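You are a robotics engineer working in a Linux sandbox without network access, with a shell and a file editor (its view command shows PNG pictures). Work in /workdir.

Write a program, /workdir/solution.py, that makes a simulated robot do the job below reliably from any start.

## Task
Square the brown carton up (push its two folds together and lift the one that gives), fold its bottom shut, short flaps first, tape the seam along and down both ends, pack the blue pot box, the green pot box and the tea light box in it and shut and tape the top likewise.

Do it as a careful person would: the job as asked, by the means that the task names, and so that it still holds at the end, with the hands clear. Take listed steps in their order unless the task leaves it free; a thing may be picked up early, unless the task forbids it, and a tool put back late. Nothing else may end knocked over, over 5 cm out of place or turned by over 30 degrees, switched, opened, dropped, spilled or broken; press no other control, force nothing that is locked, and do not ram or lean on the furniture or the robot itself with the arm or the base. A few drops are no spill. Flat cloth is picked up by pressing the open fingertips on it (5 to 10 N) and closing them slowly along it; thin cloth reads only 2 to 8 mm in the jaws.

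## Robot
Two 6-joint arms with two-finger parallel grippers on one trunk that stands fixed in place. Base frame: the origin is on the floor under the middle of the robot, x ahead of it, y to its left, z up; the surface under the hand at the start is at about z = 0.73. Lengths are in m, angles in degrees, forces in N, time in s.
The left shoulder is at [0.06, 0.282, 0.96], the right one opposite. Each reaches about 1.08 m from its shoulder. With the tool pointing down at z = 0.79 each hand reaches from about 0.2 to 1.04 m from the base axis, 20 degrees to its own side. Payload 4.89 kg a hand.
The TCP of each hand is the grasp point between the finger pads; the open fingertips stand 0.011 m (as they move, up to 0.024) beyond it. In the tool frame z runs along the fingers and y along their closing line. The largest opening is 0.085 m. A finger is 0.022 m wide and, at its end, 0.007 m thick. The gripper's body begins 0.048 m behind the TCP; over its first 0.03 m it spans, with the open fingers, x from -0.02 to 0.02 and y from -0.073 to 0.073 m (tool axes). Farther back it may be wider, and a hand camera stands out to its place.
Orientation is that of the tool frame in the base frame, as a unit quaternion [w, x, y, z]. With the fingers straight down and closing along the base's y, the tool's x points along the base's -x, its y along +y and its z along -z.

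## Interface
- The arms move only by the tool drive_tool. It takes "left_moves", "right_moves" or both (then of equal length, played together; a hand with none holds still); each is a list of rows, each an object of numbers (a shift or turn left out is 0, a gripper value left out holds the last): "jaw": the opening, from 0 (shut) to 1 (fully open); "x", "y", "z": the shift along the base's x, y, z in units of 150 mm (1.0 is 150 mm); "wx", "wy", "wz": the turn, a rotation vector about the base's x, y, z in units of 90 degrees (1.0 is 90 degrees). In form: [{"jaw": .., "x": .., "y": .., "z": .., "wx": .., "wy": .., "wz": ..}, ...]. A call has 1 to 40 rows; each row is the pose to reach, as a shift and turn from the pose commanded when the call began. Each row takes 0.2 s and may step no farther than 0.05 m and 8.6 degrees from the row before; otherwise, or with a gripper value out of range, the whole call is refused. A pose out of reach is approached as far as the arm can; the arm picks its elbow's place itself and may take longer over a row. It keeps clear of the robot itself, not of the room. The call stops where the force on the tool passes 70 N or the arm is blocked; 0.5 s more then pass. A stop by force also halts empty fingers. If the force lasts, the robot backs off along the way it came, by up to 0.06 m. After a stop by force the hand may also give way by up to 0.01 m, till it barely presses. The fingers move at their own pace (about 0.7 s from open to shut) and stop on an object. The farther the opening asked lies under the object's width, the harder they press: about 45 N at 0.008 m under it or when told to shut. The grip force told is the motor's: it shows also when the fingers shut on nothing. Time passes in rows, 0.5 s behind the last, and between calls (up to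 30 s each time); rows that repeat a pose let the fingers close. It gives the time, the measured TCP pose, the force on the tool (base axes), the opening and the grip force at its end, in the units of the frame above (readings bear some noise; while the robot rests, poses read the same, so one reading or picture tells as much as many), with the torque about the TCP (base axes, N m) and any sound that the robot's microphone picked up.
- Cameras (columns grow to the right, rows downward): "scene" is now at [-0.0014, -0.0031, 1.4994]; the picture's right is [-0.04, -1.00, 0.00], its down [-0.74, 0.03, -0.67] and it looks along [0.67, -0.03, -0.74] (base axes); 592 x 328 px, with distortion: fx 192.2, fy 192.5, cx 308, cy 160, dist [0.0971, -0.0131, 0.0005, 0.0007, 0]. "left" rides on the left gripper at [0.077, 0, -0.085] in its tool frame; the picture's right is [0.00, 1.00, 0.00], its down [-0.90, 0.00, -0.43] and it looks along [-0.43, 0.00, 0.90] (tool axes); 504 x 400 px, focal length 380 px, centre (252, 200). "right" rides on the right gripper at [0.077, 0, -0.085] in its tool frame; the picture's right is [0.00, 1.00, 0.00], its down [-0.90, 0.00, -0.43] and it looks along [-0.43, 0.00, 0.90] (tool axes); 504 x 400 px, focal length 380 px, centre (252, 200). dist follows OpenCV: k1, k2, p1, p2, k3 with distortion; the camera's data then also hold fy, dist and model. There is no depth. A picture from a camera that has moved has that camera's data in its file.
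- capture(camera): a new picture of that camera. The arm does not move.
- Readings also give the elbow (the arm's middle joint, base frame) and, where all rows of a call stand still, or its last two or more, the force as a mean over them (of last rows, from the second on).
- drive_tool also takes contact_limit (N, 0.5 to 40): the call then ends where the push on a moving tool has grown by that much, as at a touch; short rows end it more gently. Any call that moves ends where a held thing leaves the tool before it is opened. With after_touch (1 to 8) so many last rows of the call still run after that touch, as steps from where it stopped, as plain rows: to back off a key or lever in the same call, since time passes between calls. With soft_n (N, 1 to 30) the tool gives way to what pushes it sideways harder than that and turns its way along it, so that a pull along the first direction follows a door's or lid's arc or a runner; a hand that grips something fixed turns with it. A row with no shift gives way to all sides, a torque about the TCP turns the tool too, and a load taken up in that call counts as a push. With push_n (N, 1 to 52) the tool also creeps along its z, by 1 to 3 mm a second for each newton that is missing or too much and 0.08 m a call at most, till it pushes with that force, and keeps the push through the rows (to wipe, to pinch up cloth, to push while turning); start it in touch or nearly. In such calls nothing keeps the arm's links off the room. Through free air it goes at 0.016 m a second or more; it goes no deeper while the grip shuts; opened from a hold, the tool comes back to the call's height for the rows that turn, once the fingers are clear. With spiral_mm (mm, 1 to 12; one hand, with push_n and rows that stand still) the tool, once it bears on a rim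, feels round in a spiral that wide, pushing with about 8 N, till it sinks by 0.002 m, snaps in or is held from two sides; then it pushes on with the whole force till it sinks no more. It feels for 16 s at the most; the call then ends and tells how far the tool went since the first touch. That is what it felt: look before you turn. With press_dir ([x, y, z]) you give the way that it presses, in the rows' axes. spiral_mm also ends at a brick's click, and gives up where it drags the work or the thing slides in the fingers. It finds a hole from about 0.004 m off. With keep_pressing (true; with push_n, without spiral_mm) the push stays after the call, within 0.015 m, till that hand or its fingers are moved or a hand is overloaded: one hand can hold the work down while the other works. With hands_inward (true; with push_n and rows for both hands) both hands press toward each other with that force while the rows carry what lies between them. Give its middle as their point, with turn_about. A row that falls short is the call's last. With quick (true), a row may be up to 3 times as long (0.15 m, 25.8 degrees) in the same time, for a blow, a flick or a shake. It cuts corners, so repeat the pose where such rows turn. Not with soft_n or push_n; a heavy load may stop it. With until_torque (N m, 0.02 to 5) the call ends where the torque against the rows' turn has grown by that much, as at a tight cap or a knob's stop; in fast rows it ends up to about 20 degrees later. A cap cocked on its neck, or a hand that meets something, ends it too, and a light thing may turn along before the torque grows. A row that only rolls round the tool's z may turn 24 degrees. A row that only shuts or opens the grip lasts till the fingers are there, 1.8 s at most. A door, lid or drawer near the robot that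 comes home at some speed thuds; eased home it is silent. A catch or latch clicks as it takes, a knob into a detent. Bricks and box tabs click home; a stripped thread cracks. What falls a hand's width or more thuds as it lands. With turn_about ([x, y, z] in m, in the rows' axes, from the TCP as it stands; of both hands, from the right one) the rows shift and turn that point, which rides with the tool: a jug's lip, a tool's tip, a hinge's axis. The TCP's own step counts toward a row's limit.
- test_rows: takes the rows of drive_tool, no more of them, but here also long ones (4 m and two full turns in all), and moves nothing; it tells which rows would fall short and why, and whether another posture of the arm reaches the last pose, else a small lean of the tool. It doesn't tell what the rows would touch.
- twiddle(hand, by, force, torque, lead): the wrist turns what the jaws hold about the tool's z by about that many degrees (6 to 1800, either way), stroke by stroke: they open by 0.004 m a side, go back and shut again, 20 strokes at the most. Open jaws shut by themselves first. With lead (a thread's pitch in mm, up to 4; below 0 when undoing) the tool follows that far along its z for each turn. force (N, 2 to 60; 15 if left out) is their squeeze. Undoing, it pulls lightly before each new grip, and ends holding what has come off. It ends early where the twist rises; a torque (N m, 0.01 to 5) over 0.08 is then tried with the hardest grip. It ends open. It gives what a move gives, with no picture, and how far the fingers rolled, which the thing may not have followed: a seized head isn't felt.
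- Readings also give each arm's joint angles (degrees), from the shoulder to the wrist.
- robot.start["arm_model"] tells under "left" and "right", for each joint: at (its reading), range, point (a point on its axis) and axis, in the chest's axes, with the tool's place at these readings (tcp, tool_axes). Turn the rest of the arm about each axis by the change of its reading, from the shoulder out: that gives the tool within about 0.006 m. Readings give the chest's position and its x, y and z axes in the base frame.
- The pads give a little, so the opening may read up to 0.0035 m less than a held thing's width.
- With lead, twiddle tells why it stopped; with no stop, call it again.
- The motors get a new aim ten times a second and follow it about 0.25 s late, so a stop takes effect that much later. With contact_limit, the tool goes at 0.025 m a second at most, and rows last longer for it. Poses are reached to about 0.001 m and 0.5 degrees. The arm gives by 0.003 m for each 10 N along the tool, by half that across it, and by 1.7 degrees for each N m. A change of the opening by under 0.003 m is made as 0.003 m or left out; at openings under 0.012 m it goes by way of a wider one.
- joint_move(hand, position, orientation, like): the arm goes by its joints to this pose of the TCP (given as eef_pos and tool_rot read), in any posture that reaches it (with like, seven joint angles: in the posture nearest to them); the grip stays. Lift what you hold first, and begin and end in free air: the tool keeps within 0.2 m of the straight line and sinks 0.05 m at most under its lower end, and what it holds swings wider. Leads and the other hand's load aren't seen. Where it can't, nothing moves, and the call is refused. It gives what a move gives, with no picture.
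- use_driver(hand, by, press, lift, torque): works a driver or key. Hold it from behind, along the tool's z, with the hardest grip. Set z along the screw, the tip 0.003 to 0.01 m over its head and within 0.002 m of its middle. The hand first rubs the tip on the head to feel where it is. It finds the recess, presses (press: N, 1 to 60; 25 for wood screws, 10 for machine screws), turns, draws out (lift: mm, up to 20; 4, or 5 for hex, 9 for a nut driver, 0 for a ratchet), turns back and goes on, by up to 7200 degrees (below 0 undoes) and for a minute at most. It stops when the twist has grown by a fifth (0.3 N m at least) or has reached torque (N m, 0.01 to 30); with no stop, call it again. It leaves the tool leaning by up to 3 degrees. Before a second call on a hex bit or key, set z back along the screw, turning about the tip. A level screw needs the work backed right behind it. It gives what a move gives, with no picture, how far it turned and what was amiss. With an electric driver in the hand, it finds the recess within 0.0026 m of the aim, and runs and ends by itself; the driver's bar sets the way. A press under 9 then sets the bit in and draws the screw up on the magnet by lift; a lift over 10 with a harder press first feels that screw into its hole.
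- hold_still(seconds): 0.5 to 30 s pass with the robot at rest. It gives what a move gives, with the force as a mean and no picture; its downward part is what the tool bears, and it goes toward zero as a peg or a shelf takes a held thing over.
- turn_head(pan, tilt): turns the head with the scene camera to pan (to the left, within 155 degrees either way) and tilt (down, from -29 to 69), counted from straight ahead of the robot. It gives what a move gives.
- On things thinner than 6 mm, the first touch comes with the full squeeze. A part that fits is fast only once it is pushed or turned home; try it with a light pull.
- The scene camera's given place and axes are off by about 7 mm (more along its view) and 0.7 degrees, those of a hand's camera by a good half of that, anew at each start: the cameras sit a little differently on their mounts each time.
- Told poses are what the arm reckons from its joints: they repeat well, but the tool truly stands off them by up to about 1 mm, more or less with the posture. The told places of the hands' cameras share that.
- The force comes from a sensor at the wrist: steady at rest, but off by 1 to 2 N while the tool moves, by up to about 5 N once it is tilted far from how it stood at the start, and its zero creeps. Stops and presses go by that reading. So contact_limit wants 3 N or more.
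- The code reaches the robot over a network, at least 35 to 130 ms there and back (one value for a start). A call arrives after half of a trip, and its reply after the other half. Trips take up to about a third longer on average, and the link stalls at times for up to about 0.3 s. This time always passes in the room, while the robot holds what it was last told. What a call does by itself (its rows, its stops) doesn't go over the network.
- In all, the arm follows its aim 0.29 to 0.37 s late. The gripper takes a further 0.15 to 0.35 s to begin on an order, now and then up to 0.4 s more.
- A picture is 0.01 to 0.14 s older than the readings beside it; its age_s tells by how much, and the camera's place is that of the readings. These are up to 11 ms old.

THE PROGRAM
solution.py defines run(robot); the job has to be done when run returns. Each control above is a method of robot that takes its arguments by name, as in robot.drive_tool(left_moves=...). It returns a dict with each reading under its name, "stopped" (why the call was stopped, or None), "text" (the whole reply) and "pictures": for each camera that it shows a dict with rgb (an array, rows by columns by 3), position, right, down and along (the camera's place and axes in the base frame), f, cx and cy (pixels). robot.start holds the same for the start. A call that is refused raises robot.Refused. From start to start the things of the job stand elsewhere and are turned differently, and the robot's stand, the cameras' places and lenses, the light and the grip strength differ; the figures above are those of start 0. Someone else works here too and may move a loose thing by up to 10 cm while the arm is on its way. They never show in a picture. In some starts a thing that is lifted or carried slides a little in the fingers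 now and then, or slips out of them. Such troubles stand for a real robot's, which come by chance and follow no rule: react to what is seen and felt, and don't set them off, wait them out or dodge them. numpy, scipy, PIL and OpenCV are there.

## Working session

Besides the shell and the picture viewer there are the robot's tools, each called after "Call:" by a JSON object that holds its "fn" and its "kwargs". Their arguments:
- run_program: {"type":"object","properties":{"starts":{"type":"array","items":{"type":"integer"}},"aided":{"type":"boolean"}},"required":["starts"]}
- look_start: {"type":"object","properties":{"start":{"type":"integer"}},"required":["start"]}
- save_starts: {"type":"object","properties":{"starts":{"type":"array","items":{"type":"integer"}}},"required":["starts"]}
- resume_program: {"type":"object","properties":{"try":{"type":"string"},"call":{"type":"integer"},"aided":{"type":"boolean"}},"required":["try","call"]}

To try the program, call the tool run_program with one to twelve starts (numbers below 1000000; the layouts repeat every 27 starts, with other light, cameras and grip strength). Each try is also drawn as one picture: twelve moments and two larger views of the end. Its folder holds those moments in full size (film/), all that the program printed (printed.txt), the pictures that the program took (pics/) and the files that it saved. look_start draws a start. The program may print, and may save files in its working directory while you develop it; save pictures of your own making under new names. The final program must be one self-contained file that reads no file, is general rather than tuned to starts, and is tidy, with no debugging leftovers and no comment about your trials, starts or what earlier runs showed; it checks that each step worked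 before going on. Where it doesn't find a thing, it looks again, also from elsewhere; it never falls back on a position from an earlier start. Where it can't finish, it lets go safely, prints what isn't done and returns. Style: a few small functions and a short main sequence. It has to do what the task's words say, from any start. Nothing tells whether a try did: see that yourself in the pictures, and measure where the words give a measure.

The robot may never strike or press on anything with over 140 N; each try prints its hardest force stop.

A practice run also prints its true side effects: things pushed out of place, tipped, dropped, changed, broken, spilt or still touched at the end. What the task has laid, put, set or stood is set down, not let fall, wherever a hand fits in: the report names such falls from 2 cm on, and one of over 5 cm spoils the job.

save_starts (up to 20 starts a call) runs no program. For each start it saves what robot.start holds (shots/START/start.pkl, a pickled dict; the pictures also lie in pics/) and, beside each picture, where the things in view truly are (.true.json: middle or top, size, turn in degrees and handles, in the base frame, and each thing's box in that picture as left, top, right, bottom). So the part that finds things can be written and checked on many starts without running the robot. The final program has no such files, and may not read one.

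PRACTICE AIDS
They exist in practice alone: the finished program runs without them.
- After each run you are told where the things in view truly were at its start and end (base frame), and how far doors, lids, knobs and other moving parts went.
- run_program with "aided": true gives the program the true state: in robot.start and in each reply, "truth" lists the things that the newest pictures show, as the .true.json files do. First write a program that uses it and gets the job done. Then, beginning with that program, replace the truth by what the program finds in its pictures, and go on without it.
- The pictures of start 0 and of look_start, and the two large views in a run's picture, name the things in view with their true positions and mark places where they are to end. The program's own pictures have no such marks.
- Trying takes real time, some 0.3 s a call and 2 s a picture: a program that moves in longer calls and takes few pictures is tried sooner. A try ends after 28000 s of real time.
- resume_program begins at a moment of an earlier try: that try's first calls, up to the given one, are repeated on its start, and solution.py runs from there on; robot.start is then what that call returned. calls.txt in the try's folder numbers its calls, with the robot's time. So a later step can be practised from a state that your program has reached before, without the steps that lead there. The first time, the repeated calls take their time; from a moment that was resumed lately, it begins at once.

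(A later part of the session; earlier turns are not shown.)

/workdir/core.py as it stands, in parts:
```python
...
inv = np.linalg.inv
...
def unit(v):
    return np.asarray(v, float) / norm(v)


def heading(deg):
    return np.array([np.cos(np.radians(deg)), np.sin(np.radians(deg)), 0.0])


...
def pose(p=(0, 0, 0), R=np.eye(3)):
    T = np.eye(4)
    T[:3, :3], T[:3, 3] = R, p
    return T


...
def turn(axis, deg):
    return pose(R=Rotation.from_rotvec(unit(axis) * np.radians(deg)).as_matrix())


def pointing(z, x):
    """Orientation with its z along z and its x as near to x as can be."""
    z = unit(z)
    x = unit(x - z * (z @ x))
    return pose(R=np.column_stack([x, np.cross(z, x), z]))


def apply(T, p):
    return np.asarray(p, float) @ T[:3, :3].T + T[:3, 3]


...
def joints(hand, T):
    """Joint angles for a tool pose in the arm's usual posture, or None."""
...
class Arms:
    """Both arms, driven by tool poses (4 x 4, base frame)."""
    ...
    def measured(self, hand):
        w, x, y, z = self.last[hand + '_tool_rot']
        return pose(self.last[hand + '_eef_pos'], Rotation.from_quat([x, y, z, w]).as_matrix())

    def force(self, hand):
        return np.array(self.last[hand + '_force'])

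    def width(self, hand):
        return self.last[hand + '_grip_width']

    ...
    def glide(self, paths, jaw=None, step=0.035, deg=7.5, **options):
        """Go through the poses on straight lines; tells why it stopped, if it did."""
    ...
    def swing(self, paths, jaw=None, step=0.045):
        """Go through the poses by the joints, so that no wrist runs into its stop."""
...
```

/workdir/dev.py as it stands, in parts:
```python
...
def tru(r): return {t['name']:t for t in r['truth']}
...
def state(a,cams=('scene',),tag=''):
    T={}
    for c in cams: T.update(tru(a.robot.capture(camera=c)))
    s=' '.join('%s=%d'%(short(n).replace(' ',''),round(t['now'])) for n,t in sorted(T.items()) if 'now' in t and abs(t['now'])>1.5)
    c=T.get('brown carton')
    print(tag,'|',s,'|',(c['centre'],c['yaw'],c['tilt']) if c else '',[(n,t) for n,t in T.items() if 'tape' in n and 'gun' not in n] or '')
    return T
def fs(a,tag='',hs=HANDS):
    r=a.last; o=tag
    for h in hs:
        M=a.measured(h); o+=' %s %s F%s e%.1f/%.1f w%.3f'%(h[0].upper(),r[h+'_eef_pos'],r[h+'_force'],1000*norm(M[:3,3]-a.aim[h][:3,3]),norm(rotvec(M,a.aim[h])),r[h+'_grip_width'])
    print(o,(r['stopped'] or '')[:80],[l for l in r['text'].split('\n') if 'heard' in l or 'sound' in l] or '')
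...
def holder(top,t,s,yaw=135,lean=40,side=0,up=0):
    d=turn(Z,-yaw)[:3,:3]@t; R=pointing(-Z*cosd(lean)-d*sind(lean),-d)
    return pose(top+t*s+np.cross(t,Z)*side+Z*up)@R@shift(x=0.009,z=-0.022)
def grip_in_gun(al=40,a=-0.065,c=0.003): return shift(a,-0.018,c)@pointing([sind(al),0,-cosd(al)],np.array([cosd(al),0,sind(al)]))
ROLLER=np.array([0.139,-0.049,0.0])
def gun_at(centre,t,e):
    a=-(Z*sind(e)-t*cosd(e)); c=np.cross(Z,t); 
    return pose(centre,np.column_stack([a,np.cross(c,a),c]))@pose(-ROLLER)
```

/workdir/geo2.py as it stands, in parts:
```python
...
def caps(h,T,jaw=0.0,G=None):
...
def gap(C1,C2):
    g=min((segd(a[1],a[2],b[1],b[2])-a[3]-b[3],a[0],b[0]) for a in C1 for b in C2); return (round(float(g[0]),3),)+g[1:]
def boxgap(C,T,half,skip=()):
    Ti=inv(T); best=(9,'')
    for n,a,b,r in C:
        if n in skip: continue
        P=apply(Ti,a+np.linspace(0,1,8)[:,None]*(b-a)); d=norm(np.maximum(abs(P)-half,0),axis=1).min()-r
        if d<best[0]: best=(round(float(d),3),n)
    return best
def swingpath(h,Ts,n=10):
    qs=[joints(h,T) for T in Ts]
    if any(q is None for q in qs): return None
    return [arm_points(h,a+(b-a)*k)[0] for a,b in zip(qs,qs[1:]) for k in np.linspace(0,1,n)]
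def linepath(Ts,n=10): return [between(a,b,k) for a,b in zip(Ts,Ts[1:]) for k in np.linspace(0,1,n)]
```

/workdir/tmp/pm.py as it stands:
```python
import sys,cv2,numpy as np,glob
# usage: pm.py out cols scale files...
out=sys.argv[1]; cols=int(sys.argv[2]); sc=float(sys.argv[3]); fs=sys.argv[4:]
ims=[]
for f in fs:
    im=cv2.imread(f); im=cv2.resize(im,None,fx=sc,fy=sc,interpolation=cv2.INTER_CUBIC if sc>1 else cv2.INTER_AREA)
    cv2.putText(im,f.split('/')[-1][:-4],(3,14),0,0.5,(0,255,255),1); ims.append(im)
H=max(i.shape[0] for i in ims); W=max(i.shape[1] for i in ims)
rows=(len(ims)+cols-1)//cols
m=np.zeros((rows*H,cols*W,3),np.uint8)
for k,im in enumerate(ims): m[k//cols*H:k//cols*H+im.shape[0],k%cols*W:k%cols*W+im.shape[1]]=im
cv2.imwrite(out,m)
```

View /workdir/tmp/m.png

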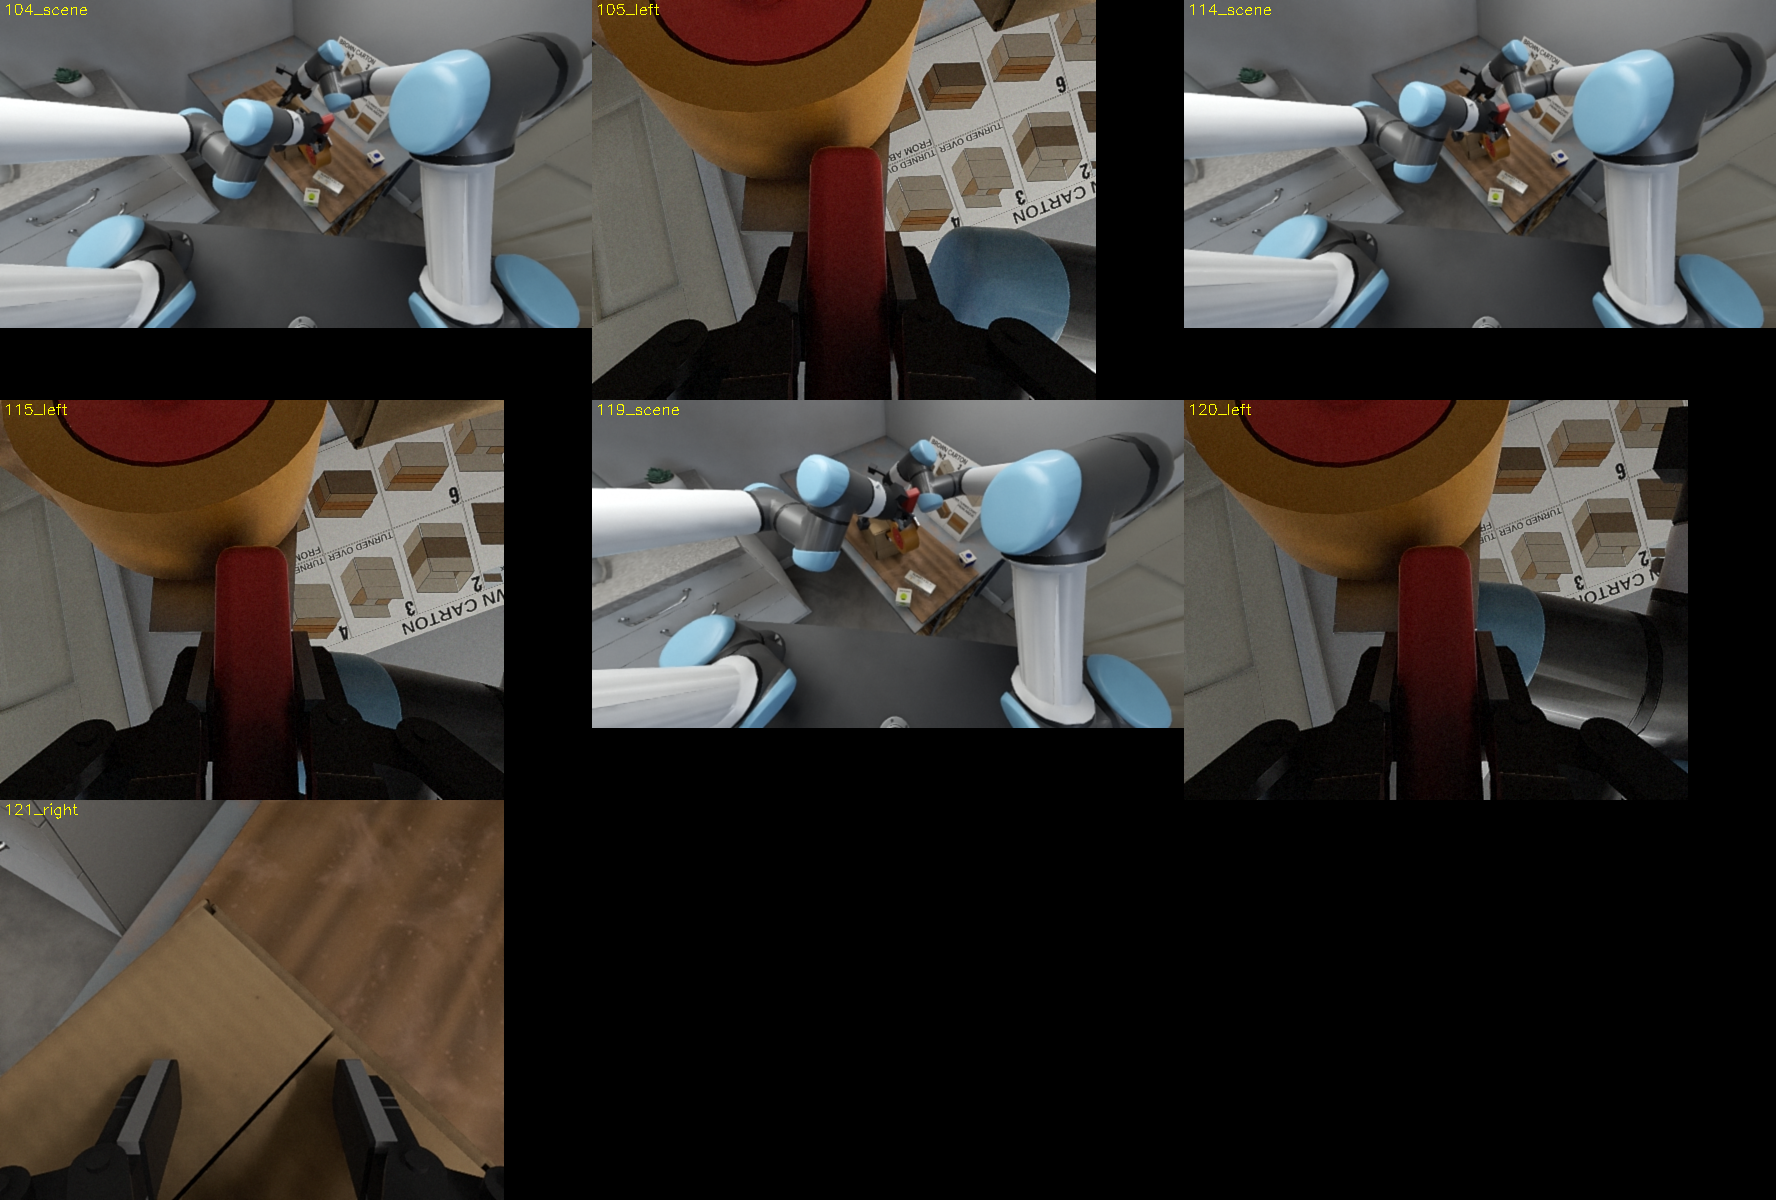

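```bash
cd /workdir; tail -7 runs/022_start4/calls.txt; cat > solution.py <<'E'
import sys; sys.path.insert(0,'/workdir')
from dev import *
def run(robot):
    a=Arms(robot)
    top=np.array([0.593,0.129,0.9175]); t=heading(32); l=np.cross(Z,t); G=grip_in_gun(46,-0.065,0.002)
    def g(s,u,e=70,k=0): return gun_at(top+t*s+Z*u+l*k,t,e)@G
    a.aim['left']=g(-0.107,-0.01)
    F0=np.array([0.8,-0.9,-3.9])
    def go(s,u,e=70):
        a.glide({'left':[g(s,u,e)]*3},step=0.005); d=a.force('left')-F0; print('s %.3f u %.3f F %.1f %.1f %.1f'%(s,u,d@t,d@l,d[2]),a.last['stopped'],a.force('right'))
    for s,u in ((-0.106,0),(-0.103,0.006),(-0.098,0.010),(-0.09,0.011),(-0.08,0.010),(-0.065,0.009),(-0.04,0.009)): go(s,u)
    T=state(a,('scene',)); print([k for k in T if 'carton' not in k])
    a.glide({'right':[holder(top,t,0.06,up=0.05),holder(top,t,0.06,side=0.1,up=0.1)]}); fs(a,'off'); state(a)
    V=pose(top-0.2*l-0.13*t+0.1*Z)@pointing(l-0.2*Z+0.2*t,Z)
    print(joints('right',V))
    a.swing({'right':[V]}); fs(a,'view'); T=state(a,('scene','right')); print([k for k in T if 'carton' not in k])
E
cat > tmp/t1.py <<'E'
import sys; sys.path.insert(0,'/workdir')
from geo2 import *
top=np.array([0.593,0.129,0.9175]); t=heading(32); G=grip_in_gun(46,-0.065,0.002); l=np.cross(Z,t)
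def g(s,u,e=70,k=0): return gun_at(top+t*s+Z*u+l*k,t,e)@G
CL=caps('left',g(-0.04,0.009),0.25,G)
leaf=pose([0.842,-0.158,0.863])@turn(Z,-138)
for V in [pose(top-0.12*l-0.16*t+0.02*Z)@pointing(l-0.3*Z+0.6*t,Z),pose(top-0.12*l-0.16*t+0.02*Z)@pointing(l-0.3*Z+0.6*t,-Z),pose(top-0.14*l-0.14*t+0.0*Z)@pointing(l-0.1*Z+0.5*t,Z)]:
    p=linepath([holder(top,t,0.06),holder(top,t,0.06,up=0.05),holder(top,t,0.06,side=0.1,up=0.1)])
    q=swingpath('right',[p[-1],V])
    if q is None: print('no'); continue
    Cs=[caps('right',T,0.6) for T in p+q]
    print(joints('right',V),min(gap(C,CL) for C in Cs),min(boxgap(C,leaf,np.array([.21,.097,.133])) for C in Cs),min(boxgap(C,pose(top-Z*0.09)@turn(Z,32),np.array([.104,.074,.09])) for C in Cs[20:]))
E
python3 tmp/t1.py
```

```text
91 128.3 s capture
92 130.1 s drive_tool
93 131.7 s drive_tool
94 133.4 s drive_tool
95 133.5 s capture
96 133.5 s capture
97 133.6 s capture
[ -0.6395  23.5764 126.7043 143.7952  14.5214  83.3024] (0.029, 'knuckle', 'head') (0.013, 'w3') (0.03, 'finger')
[ -0.6395  23.5764 126.7043 143.7952  14.5214 -96.6976] (0.029, 'knuckle', 'head') (0.013, 'w3') (0.041, 'finger')
[ -1.9318  29.4245 112.6232  86.9463   8.9581  34.5693] (0.029, 'knuckle', 'head') (-0.03, 'w3') (0.024, 'finger')
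```

```bash
cd /workdir; cat >> dev.py <<'E'
CAM=pose([0.077,0,-0.085])@pointing([-0.43,0,0.9],X)
def viewing(point,along,dist,up): return pose(point-unit(along)*dist)@pointing(along,up)@inv(CAM)
E
cat > tmp/t1.py <<'E'
import sys; sys.path.insert(0,'/workdir')
from geo2 import *
top=np.array([0.593,0.129,0.9175]); t=heading(32); G=grip_in_gun(46,-0.065,0.002); l=np.cross(Z,t)
def g(s,u,e=70,k=0): return gun_at(top+t*s+Z*u+l*k,t,e)@G
CL=caps('left',g(-0.04,0.009),0.25,G)
leaf=pose([0.842,-0.158,0.863])@turn(Z,-138)
for al in (l+0.8*t-0.8*Z,l+1.2*t-1.0*Z,l+0.5*t-0.8*Z):
  for up in (-Z,Z):
    V=viewing(top-0.1*t,al,0.3,up)
    p=linepath([holder(top,t,0.06),holder(top,t,0.06,up=0.05),holder(top,t,0.06,side=0.1,up=0.1)])
    q=swingpath('right',[p[-1],V])
    if q is None: print('no'); continue
    Cs=[caps('right',T,0.6) for T in p+q]
    print(joints('right',V),min(gap(C,CL) for C in Cs[10:]),min(boxgap(C,leaf,np.array([.21,.097,.133])) for C in Cs),min(boxgap(C,pose(top-Z*0.09)@turn(Z,32),np.array([.104,.074,.09])) for C in Cs[20:]))
E
python3 tmp/t1.py
```

```text
[ 11.9137  -0.6058 113.834  124.6859  59.4099 -68.2833] (0.049, 'w2', 'handle') (0.057, 'w1') (0.108, 'finger')
[ -7.81    12.4283 137.7203 140.0888   6.5566  79.8752] (0.049, 'w2', 'handle') (0.04, 'w3') (0.071, 'finger')
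[ 15.5279  -4.9207 119.4552 133.5536  63.9771 -51.8442] (0.034, 'finger', 'roll') (0.057, 'w1') (0.108, 'finger')
[ -6.3177  30.3534 144.0268 233.2362  13.8056 149.5943] (0.049, 'w2', 'handle') (0.033, 'w3') (0.067, 'finger')
[ 12.8887   5.7973 102.5242 112.4137  61.3894 -81.5023] (0.049, 'w2', 'handle') (0.057, 'w1') (0.107, 'finger')
[ -5.6369  14.9445 115.3441  82.9854  14.9091  41.7204] (0.049, 'w2', 'handle') (0.028, 'w3') (0.078, 'finger')
```

```bash
cd /workdir; python3 - <<'E'
s=open('solution.py').read()
s=s.replace("V=pose(top-0.2*l-0.13*t+0.1*Z)@pointing(l-0.2*Z+0.2*t,Z)","V=viewing(top-0.1*t,l+0.8*t-0.8*Z,0.3,-Z)")
open('solution.py','w').write(s)
E
```

```text
(no output)
```

Call:
{"fn": "resume_program", "kwargs": {"try": "runs/022_start4", "call": 94, "aided": true}}

```text
start 4: the program ran to its end; ended at 154 s after 14 calls; force stops 0; side effects: tape gun is still touched; picture: runs/023_start4/film.png
truly, at the start (base frame, m): brown carton middle [0.624, 0.172, 0.744], turned -131.0 degrees; blue pot box middle [0.505, -0.244, 0.763], turned -149.0 degrees; brown carton inside top [0.59, 0.202, 0.815], turned -131.0 degrees; green pot box middle [0.302, 0.008, 0.763], turned 87.0 degrees; tea light box middle [0.371, -0.048, 0.76], turned 59.0 degrees; brown carton right top flap middle [0.575, -0.01, 0.746], turned to -0.0 degrees (shut 90.0, open 0.0); brown carton back top flap middle [0.597, 0.01, 0.753], turned to 0.0 degrees (shut 90.0, open 0.0); brown carton left bottom flap middle [0.581, 0.249, 0.75], turned to 0.0 degrees (shut 90.0, open 0.0); brown carton right wall middle [0.512, 0.044, 0.746], turned to 2.0 degrees (shut 90.0, open 0.0); brown carton front bottom flap middle [0.559, 0.229, 0.744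], turned to 0.0 degrees (shut 90.0, open 0.0); brown carton back wall middle [0.532, 0.067, 0.753], turned to 178.0 degrees (shut 90.0, open 0.0); brown carton left wall middle [0.644, 0.195, 0.75], turned to 2.0 degrees (shut 90.0, open 0.0); red tape gun middle [0.843, 0.333, 0.771], turned -50.0 degrees; carton leaflet middle [0.842, -0.158, 0.863], turned -138.0 degrees; brown carton left top flap middle [0.706, 0.141, 0.75], turned to 0.0 degrees (shut 90.0, open 0.0); brown carton back bottom flap middle [0.467, 0.123, 0.753], turned to 0.0 degrees (shut 90.0, open 0.0)
truly, at the end (base frame, m): brown carton middle [0.557, 0.19, 0.863], turned -148.0 degrees; blue pot box middle [0.505, -0.244, 0.763], turned -149.0 degrees; brown carton inside top [0.594, 0.129, 0.908], turned -148.0 degrees; green pot box middle [0.302, 0.008, 0.763], turned 87.0 degrees; tea light box middle [0.369, -0.05, 0.76], turned 59.0 degrees; red tape gun middle [0.481, 0.06, 1.041], turned 32.0 degrees; brown carton right bottom flap middle [0.537, 0.094, 0.905], turned to 99.2 degrees (shut 90.0, open 0.0); brown carton right wall middle [0.507, 0.076, 0.863], turned to 89.6 degrees (shut 90.0, open 0.0); brown carton back bottom flap middle [0.613, 0.098, 0.914], turned to 90.9 degrees (shut 90.0, open 0.0); brown carton front bottom flap middle [0.575, 0.16, 0.914], turned to 91.0 degrees (shut 90.0, open 0.0); brown carton back wall middle [0.631, 0.068, 0.863], turned to 90.4 degrees (shut 90.0, open 0.0); brown carton right top flap middle [0.507, 0.076, 0.781], turned to -0.0 degrees (shut 90.0, open 0.0); brown carton back top flap middle [0.631, 0.068, 0.777], turned to 0.9 degrees (shut 90.0, open 0.0); brown carton front top flap middle [0.557, 0.191, 0.777], turned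 to -0.3 degrees (shut 90.0, open 0.0); packing board middle [0.631, 0.116, 0.736], turned -135.0 degrees; carton leaflet middle [0.842, -0.158, 0.863], turned -138.0 degrees
truly, parts that move: brown carton right top flap turns from 90 (shut) to 0 (open) degrees: -0 at the start, -0 to -0 on the way, -0 at the end; brown carton back top flap turns from 90 (shut) to 0 (open) degrees: 0 at the start, 0 to 0.9 on the way, 0.9 at the end; brown carton left bottom flap turns from 90 (shut) to 0 (open) degrees: 0 at the start, 0 to 100.5 on the way, 100.5 at the end; brown carton right wall turns from 90 (shut) to 0 (open) degrees: 2 at the start, 2 to 89.6 on the way, 89.6 at the end; brown carton front bottom flap turns from 90 (shut) to 0 (open) degrees: 0 at the start, 0 to 91 on the way, 91 at the end; brown carton back wall turns from 90 (shut) to 0 (open) degrees: 178 at the start, 90.4 to 178 on the way, 90.4 at the end; brown carton left wall turns from 90 (shut) to 0 (open) degrees: 2 at the start, 2 to 89.6 on the way, 89.6 at the end; brown carton left top flap turns from 90 (shut) to 0 (open) degrees: 0 at the start, 0 to 0 on the way, 0 at the end
s -0.106 u 0.000 F -5.9 -0.1 -1.0 None [ 0.5  2.5 14.9]
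s -0.103 u 0.006 F -7.1 0.2 2.0 None [ 1.   2.8 14.7]
s -0.098 u 0.010 F 0.1 -0.6 5.2 None [ 0.4  2.6 14.9]
s -0.090 u 0.011 F -0.4 -0.2 4.3 None [ 0.4  2.2 14.8]
s -0.080 u 0.010 F -0.8 -0.6 6.4 None [ 0.6  2.3 14.9]
s -0.065 u 0.009 F -0.2 -0.2 6.9 None [ 0.4  2.1 14.6]
s -0.040 u 0.009 F -0.6 -0.1 6.9 None [-0.1  1.9 14.6]
 | backB=91 frontB=91 leftB=100 leftW=90 rightW=90 | ([0.557, 0.19, 0.863], -148.0, 90) 
['blue pot box', 'green pot box', 'tea light box', 'red tape gun', 'packing board', 'kiln stack board']
off L [0.4738, 0.0565, 1.1093] F[1.1, -0.9, -2.8] e1.8/1.3 w0.022 R [0.6951, 0.0695, 1.04] F[-1.5, 0.6, -1.1] e0.6/0.3 w0.051  
 | backB=91 frontB=91 leftB=100 leftW=90 rightW=90 | ([0.557, 0.19, 0.863], -148.0, 90) 
[ 11.9137  -0.6058 113.834  124.6859  59.4099 -68.2833]
view L [0.4738, 0.0566, 1.1093] F[1.4, -0.9, -3.6] e1.8/1.3 w0.022 R [0.4916, -0.0671, 1.0454] F[-0.8, 0.5, -1.2] e0.7/0.4 w0.051  
 | backB=91 backW=90 frontB=91 leftB=100 leftW=90 rightB=99 rightW=90 | ([0.557, 0.19, 0.863], -148.0, 90) 
['blue pot box', 'green pot box', 'tea light box', 'red tape gun', 'packing board']
```

```bash
cd /workdir; ls runs/023_start4/pics; python3 tmp/pm.py tmp/m.png 2 1.6 runs/023_start4/pics/*right.png $(ls runs/023_start4/pics/*scene.png | tail -1)
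```

```text
129_scene.json
129_scene.png
132_scene.json
132_scene.png
134_scene.json
134_scene.png
135_right.json
135_right.png
```

View /workdir/tmp/m.png

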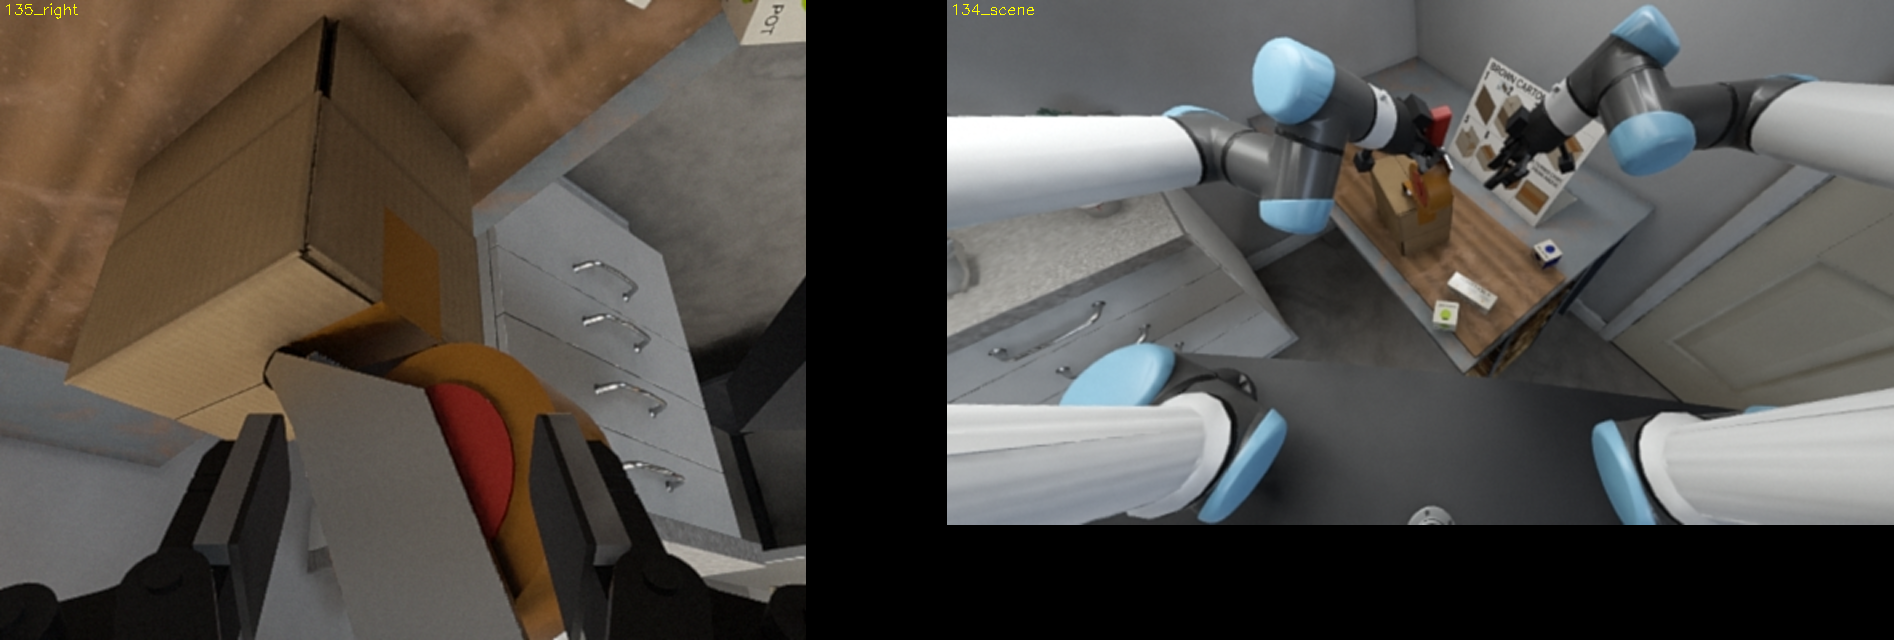

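```bash
cd /workdir
tail -6 runs/023_start4/calls.txt
cat > tmp/t1.py <<'E'
import sys; sys.path.insert(0,'/workdir')
from geo2 import *
top=np.array([0.593,0.129,0.9175]); t=heading(32); G=grip_in_gun(46,-0.065,0.002); l=np.cross(Z,t)
def g(s,u,e=70,k=0): return gun_at(top+t*s+Z*u+l*k,t,e)@G
leaf=pose([0.842,-0.158,0.863])@turn(Z,-138); box=pose(top-Z*0.09)@turn(Z,32)
for sh,yaw in ((-0.06,135),(-0.06,150),(-0.04,135)):
  H=holder(top,t,sh,yaw); CR=caps('right',H,0.6); print(sh,yaw,joints('right',H),boxgap(CR,leaf,np.array([.21,.097,.133])))
  for s,u,e in ((0.09,0.009,70),(0.09,0.009,90),(0.095,0.009,120),(0.107,-0.01,145),(0.107,-0.055,145),(0.107,-0.055,120),(0.13,-0.06,110)):
    C=caps('left',g(s,u,e),0.25,G); print('  ',s,u,e,joints('left',g(s,u,e)),gap(C,CR),boxgap(C,box,np.array([.104,.074,.09]),('head',)))
E
python3 tmp/t1.py
```

```text
103 146.9 s drive_tool
104 148.4 s drive_tool
105 148.5 s capture
106 154.0 s drive_tool
107 154.0 s capture
108 154.1 s capture
-0.06 135 [ 25.3512  24.9717 107.7463 160.2215  59.7291 135.9256] (0.113, 'w1')
   0.09 0.009 70 [  7.2051  -2.1287 119.7424 160.5863  67.4947 -49.9885] (-0.004, 'roll', 'cam') (0.033, 'roll')
   0.09 0.009 90 [ -2.0813   3.5182 104.7708 134.0071  52.9807 -51.3408] (0.015, 'roll', 'cam') (0.058, 'roll')
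   0.095 0.009 120 [-10.7277  22.5014  77.7836  92.6831  38.9388 -60.0053] (0.079, 'roll', 'cam') (0.074, 'roll')
   0.107 -0.01 145 [-14.523   46.1477  49.6552  55.22    32.9067 -71.5138] (0.123, 'head', 'finger') (0.059, 'roll')
   0.107 -0.055 145 [-14.523   47.3089  54.2226  60.9485  32.9067 -71.5138] (0.136, 'head', 'finger') (0.021, 'roll')
   0.107 -0.055 120 [-11.1066  26.0143  82.1929 100.1412  38.9905 -60.6023] (0.092, 'roll', 'finger') (0.012, 'roll')
   0.13 -0.06 110 [ -9.8269  21.7024  88.6859 113.296   42.5964 -58.4004] (0.092, 'roll', 'finger') (0.004, 'roll')
-0.06 150 [ 28.642   24.618  110.6009 170.2439  69.3016 153.2378] (0.128, 'w1')
   0.09 0.009 70 [  7.2051  -2.1287 119.7424 160.5863  67.4947 -49.9885] (-0.003, 'roll', 'cam') (0.033, 'roll')
   0.09 0.009 90 [ -2.0813   3.5182 104.7708 134.0071  52.9807 -51.3408] (0.017, 'roll', 'cam') (0.058, 'roll')
   0.095 0.009 120 [-10.7277  22.5014  77.7836  92.6831  38.9388 -60.0053] (0.082, 'roll', 'cam') (0.074, 'roll')
   0.107 -0.01 145 [-14.523   46.1477  49.6552  55.22    32.9067 -71.5138] (0.13, 'head', 'finger') (0.059, 'roll')
   0.107 -0.055 145 [-14.523   47.3089  54.2226  60.9485  32.9067 -71.5138] (0.143, 'head', 'finger') (0.021, 'roll')
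   0.107 -0.055 120 [-11.1066  26.0143  82.1929 100.1412  38.9905 -60.6023] (0.099, 'roll', 'finger') (0.012, 'roll')
   0.13 -0.06 110 [ -9.8269  21.7024  88.6859 113.296   42.5964 -58.4004] (0.1, 'roll', 'finger') (0.004, 'roll')
-0.04 135 [ 25.5814  27.1243 104.2499 158.9965  59.8357 136.1618] (0.098, 'w1')
   0.09 0.009 70 [  7.2051  -2.1287 119.7424 160.5863  67.4947 -49.9885] (-0.017, 'roll', 'cam') (0.033, 'roll')
   0.09 0.009 90 [ -2.0813   3.5182 104.7708 134.0071  52.9807 -51.3408] (-0.004, 'roll', 'cam') (0.058, 'roll')
   0.095 0.009 120 [-10.7277  22.5014  77.7836  92.6831  38.9388 -60.0053] (0.059, 'roll', 'cam') (0.074, 'roll')
   0.107 -0.01 145 [-14.523   46.1477  49.6552  55.22    32.9067 -71.5138] (0.104, 'head', 'finger') (0.059, 'roll')
   0.107 -0.055 145 [-14.523   47.3089  54.2226  60.9485  32.9067 -71.5138] (0.118, 'head', 'finger') (0.021, 'roll')
   0.107 -0.055 120 [-11.1066  26.0143  82.1929 100.1412  38.9905 -60.6023] (0.074, 'roll', 'finger') (0.012, 'roll')
   0.13 -0.06 110 [ -9.8269  21.7024  88.6859 113.296   42.5964 -58.4004] (0.073, 'roll', 'finger') (0.004, 'roll')
```

```bash
cd /workdir; cat > solution.py <<'E'
import sys; sys.path.insert(0,'/workdir')
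from dev import *
def run(robot):
    a=Arms(robot)
    top=np.array([0.593,0.129,0.9175]); t=heading(32); l=np.cross(Z,t); G=grip_in_gun(46,-0.065,0.002)
    def g(s,u,e=70,k=0): return gun_at(top+t*s+Z*u+l*k,t,e)@G
    a.aim['left']=g(-0.04,0.009)
    F0=np.array([0.8,-0.9,-3.9])
    def go(s,u,e=70,step=0.01):
        a.glide({'left':[g(s,u,e)]*3},step=step,deg=4); d=a.force('left')-F0; print('s %.3f u %.3f e %d F %.1f %.1f %.1f'%(s,u,e,d@t,d@l,d[2]),a.last['left_wrist_torque'],a.last['stopped'],a.force('right'),[x for x in a.last['text'].split('\n') if 'heard' in x or 'sound' in x])
    for s,u,e in ((-0.02,0.007,70),(0,0.007,75),(0.02,0.007,82),(0.04,0.007,90),(0.055,0.008,100),(0.07,0.008,110),(0.085,0.008,120)): go(s,u,e)
    state(a)
    a.swing({'right':[holder(top,t,-0.06,side=0.03,up=0.07)]}); a.glide({'right':[holder(top,t,-0.06,up=0.004)]},step=0.015)
    for k in range(8):
        a.glide({'right':[holder(top,t,-0.06,up=-0.003*k)]*2})
        if a.force('right')[2]>15: break
    fs(a,'hold'); state(a,('scene','right'))
    for s,u,e in ((0.09,0.008,128),(0.095,0.008,136),(0.1,0.007,145),(0.105,0.005,145),(0.108,0,145),(0.109,-0.008,145),(0.109,-0.02,145),(0.109,-0.04,145),(0.109,-0.058,145)): go(s,u,e)
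    state(a,('scene','right'))
    for e in (140,135,130,125,120,115): go(0.109,-0.058,e)
    state(a,('scene','right'))
E
```

```text
(no output)
```

Call:
{"fn": "resume_program", "kwargs": {"try": "runs/023_start4", "call": 106, "aided": true}}

```text
start 4: the program ran to its end; ended at 205 s after 36 calls; force stops 0; side effects: carton back bottom is still touched; carton front bottom is still touched; tape gun is still touched; picture: runs/024_start4/film.png
truly, at the start (base frame, m): brown carton middle [0.624, 0.172, 0.744], turned -131.0 degrees; blue pot box middle [0.505, -0.244, 0.763], turned -149.0 degrees; brown carton inside top [0.59, 0.202, 0.815], turned -131.0 degrees; green pot box middle [0.302, 0.008, 0.763], turned 87.0 degrees; tea light box middle [0.371, -0.048, 0.76], turned 59.0 degrees; brown carton right top flap middle [0.575, -0.01, 0.746], turned to -0.0 degrees (shut 90.0, open 0.0); brown carton back top flap middle [0.597, 0.01, 0.753], turned to 0.0 degrees (shut 90.0, open 0.0); brown carton left bottom flap middle [0.581, 0.249, 0.75], turned to 0.0 degrees (shut 90.0, open 0.0); brown carton right wall middle [0.512, 0.044, 0.746], turned to 2.0 degrees (shut 90.0, open 0.0); brown carton front bottom flap middle [0.559, 0.229, 0.744], turned to 0.0 degrees (shut 90.0, open 0.0); brown carton back wall middle [0.532, 0.067, 0.753], turned to 178.0 degrees (shut 90.0, open 0.0); brown carton left wall middle [0.644, 0.195, 0.75], turned to 2.0 degrees (shut 90.0, open 0.0); red tape gun middle [0.843, 0.333, 0.771], turned -50.0 degrees; carton leaflet middle [0.842, -0.158, 0.863], turned -138.0 degrees; brown carton left top flap middle [0.706, 0.141, 0.75], turned to 0.0 degrees (shut 90.0, open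 0.0); brown carton back bottom flap middle [0.467, 0.123, 0.753], turned to 0.0 degrees (shut 90.0, open 0.0)
truly, at the end (base frame, m): brown carton middle [0.555, 0.193, 0.863], turned -148.0 degrees; blue pot box middle [0.505, -0.244, 0.763], turned -149.0 degrees; brown carton inside top [0.593, 0.132, 0.908], turned -148.0 degrees; green pot box middle [0.302, 0.008, 0.763], turned 87.0 degrees; tea light box middle [0.369, -0.05, 0.76], turned 59.0 degrees; brown carton right bottom flap middle [0.536, 0.096, 0.904], turned to 100.3 degrees (shut 90.0, open 0.0); brown carton back bottom flap middle [0.611, 0.101, 0.913], turned to 91.0 degrees (shut 90.0, open 0.0); brown carton right wall middle [0.506, 0.078, 0.863], turned to 89.6 degrees (shut 90.0, open 0.0); brown carton front bottom flap middle [0.574, 0.163, 0.913], turned to 91.1 degrees (shut 90.0, open 0.0); red tape gun middle [0.67, 0.199, 1.041], turned -173.0 degrees; brown carton back wall middle [0.63, 0.071, 0.863], turned to 90.4 degrees (shut 90.0, open 0.0); brown carton right top flap middle [0.506, 0.078, 0.781], turned to -0.0 degrees (shut 90.0, open 0.0); brown carton front top flap middle [0.555, 0.192, 0.777], turned to 1.9 degrees (shut 90.0, open 0.0); packing board middle [0.631, 0.116, 0.736], turned -135.0 degrees; carton leaflet middle [0.842, -0.158, 0.863], turned -138.0 degrees; kiln stack board middle [0.725, 0.025, 0.579], turned -135.0 degrees
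truly, parts that move: brown carton right top flap turns from 90 (shut) to 0 (open) degrees: -0 at the start, -0 to -0 on the way, -0 at the end; brown carton back top flap turns from 90 (shut) to 0 (open) degrees: 0 at the start, 0 to 0 on the way, 0 at the end; brown carton left bottom flap turns from 90 (shut) to 0 (open) degrees: 0 at the start, 0 to 100.5 on the way, 100.4 at the end; brown carton right wall turns from 90 (shut) to 0 (open) degrees: 2 at the start, 2 to 89.6 on the way, 89.6 at the end; brown carton front bottom flap turns from 90 (shut) to 0 (open) degrees: 0 at the start, 0 to 91.1 on the way, 91.1 at the end; brown carton back wall turns from 90 (shut) to 0 (open) degrees: 178 at the start, 90.4 to 178 on the way, 90.4 at the end; brown carton left wall turns from 90 (shut) to 0 (open) degrees: 2 at the start, 2 to 89.6 on the way, 89.6 at the end; brown carton left top flap turns from 90 (shut) to 0 (open) degrees: 0 at the start, 0 to 0 on the way, 0 at the end
s -0.020 u 0.007 e 70 F -0.2 -0.3 3.8 [0.22, -0.26, -0.04] None [-0.9  0.5 -1.1] ['heard: rip']
s 0.000 u 0.007 e 75 F -0.4 -1.0 6.8 [0.39, -0.29, -0.04] None [-0.9  0.5 -1.1] ['heard: rip']
s 0.020 u 0.007 e 82 F -1.0 0.1 9.4 [0.34, -0.3, 0.0] None [-0.9  0.5 -1.1] ['heard: rip']
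s 0.040 u 0.007 e 90 F -1.0 0.5 12.4 [0.34, -0.07, -0.05] None [-0.9  0.6 -1.3] ['heard: rip']
s 0.055 u 0.008 e 100 F -1.0 -0.9 14.4 [0.12, 0.34, -0.08] None [-0.9  0.5 -1.3] ['heard: rip']
s 0.070 u 0.008 e 110 F -1.0 -0.1 15.4 [-0.29, 0.67, -0.12] None [-0.8  0.4 -1.2] ['heard: rip']
s 0.085 u 0.008 e 120 F -0.5 0.3 12.8 [-0.46, 0.81, -0.17] None [-0.8  0.8 -1. ] []
 | backB=91 backW=90 frontB=91 leftB=100 leftW=90 rightB=99 rightW=90 | ([0.556, 0.191, 0.863], -148.0, 90) 
hold L [0.7258, 0.2151, 1.123] F[0.3, -0.7, 8.6] e5.7/0.7 w0.022 R [0.5396, 0.0904, 0.9375] F[-2.0, 0.7, 17.2] e9.4/1.1 w0.052  
 | backB=91 backW=90 frontB=91 leftB=100 leftW=90 rightB=100 rightW=90 | ([0.557, 0.191, 0.863], -148.0, 90) 
s 0.090 u 0.008 e 128 F -0.3 0.4 10.4 [-0.42, 0.86, -0.18] None [-2.5  0.4 18. ] []
s 0.095 u 0.008 e 136 F -0.1 0.9 9.4 [-0.46, 0.84, -0.14] None [-2.1  0.4 18.1] ['heard: rip']
s 0.100 u 0.007 e 145 F 1.1 0.6 10.1 [-0.44, 0.79, -0.14] None [-2.2  0.4 17.9] []
s 0.105 u 0.005 e 145 F -0.6 0.4 9.9 [-0.58, 0.98, -0.13] None [-2.1  0.3 17.8] []
s 0.108 u 0.000 e 145 F 0.8 -0.5 13.1 [-0.96, 1.16, 0.09] None [-2.2  0.6 17.9] []
s 0.109 u -0.008 e 145 F 2.0 -0.6 13.0 [-0.89, 1.24, 0.0] None [-2.3  0.5 17.9] []
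s 0.109 u -0.020 e 145 F 1.5 -0.8 12.5 [-0.84, 1.3, 0.13] None [-2.5  0.6 17.5] []
s 0.109 u -0.040 e 145 F 1.7 -0.7 11.7 [-0.73, 1.37, 0.12] None [-2.4  0.6 17.8] []
s 0.109 u -0.058 e 145 F 1.4 -0.6 11.5 [-0.62, 1.49, 0.11] None [-2.5  0.6 17.9] []
 | backB=91 backW=90 frontB=91 rightB=100 rightW=90 | ([0.557, 0.191, 0.863], -148.0, 90) 
s 0.109 u -0.058 e 140 F 1.2 -0.6 11.0 [-0.5, 1.45, 0.02] None [-2.3  0.7 17.8] []
s 0.109 u -0.058 e 135 F 1.9 -1.2 11.2 [-0.48, 1.47, -0.03] None [-2.5  0.8 17.5] []
s 0.109 u -0.058 e 130 F 1.9 -0.5 10.6 [-0.32, 1.3, -0.03] None [-2.6  0.8 18. ] []
s 0.109 u -0.058 e 125 F 1.6 -0.9 10.7 [-0.31, 1.38, 0.01] None [-2.6  0.5 17.9] []
s 0.109 u -0.058 e 120 F 1.5 -1.2 9.6 [-0.21, 1.11, 0.0] None [-2.5  0.7 18. ] ['heard: snap']
s 0.109 u -0.058 e 115 F 9.9 -6.1 19.4 [-0.34, 1.02, 0.19] None [-5.   5.2 17.5] []
 | backB=91 backW=90 frontB=91 frontT=2 rightB=100 rightW=90 | ([0.555, 0.193, 0.863], -148.0, 90)
```

```bash
cd /workdir
cat > solution.py <<'E'
import sys; sys.path.insert(0,'/workdir')
from dev import *
def run(robot):
    a=Arms(robot)
    top=np.array([0.593,0.129,0.9175]); t=heading(32); l=np.cross(Z,t); G=grip_in_gun(46,-0.065,0.002)
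    def g(s,u,e=70,k=0): return gun_at(top+t*s+Z*u+l*k,t,e)@G
    a.aim['left']=g(-0.04,0.009)
    F0=np.array([0.8,-0.9,-3.9])
    def go(s,u,e=70,step=0.01):
        a.glide({'left':[g(s,u,e)]*3},step=step,deg=4); d=a.force('left')-F0; m=apply(a.measured('left')@inv(G),ROLLER)-top
        print('s %.3f u %.3f e %d F %.1f %.1f %.1f  at %.4f %.4f %.4f'%(s,u,e,d@t,d@l,d[2],m@t,m@l,m[2]),a.last['stopped'] or '',a.force('right'),[x for x in a.last['text'].split('\n') if 'heard' in x or 'sound' in x])
        return d
    def gun():
        gn=tru(robot.capture(camera='left')).get('red tape gun'); print('   gun in tool',apply(inv(a.measured('left')),gn['centre']),'handle',apply(inv(a.measured('left')),gn['handles'][0]),a.width('left'))
    print(apply(inv(G),[0,0,0])); gun(); go(-0.04,0.009); print(a.last['text'][-600:]); print([k for k in a.last if 'left' not in k and 'right' not in k])
    for s,u,e in ((-0.02,0.007,70),(0,0.007,75),(0.02,0.008,82),(0.04,0.009,90),(0.055,0.010,100),(0.07,0.011,110),(0.085,0.011,120)): go(s,u,e)
    gun()
    a.swing({'right':[holder(top,t,-0.06,side=0.03,up=0.07)]}); a.glide({'right':[holder(top,t,-0.06,up=0.004)]},step=0.015)
    for k in range(8):
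        a.glide({'right':[holder(top,t,-0.06,up=-0.003*k)]*2})
        if a.force('right')[2]>15: break
    fs(a,'hold'); state(a)
    for s,u,e in ((0.095,0.011,125),(0.105,0.011,130),(0.115,0.008,135),(0.122,0.002,140),(0.124,-0.008,145)): d0=go(s,u,e)
    gun()
    for s in np.arange(0.122,0.10,-0.002):
        if (go(s,-0.008,145)-d0)@t>5: break
    for u in (-0.02,-0.04,-0.058): go(s,u,145)
    gun()
    for e in range(141,104,-4):
        go(s,-0.058,e)
        if 'snap' in a.last['text']: break
    gun(); go(s+0.04,-0.058,e); go(s+0.05,0.03,e); state(a)
E
```

```text
(no output)
```

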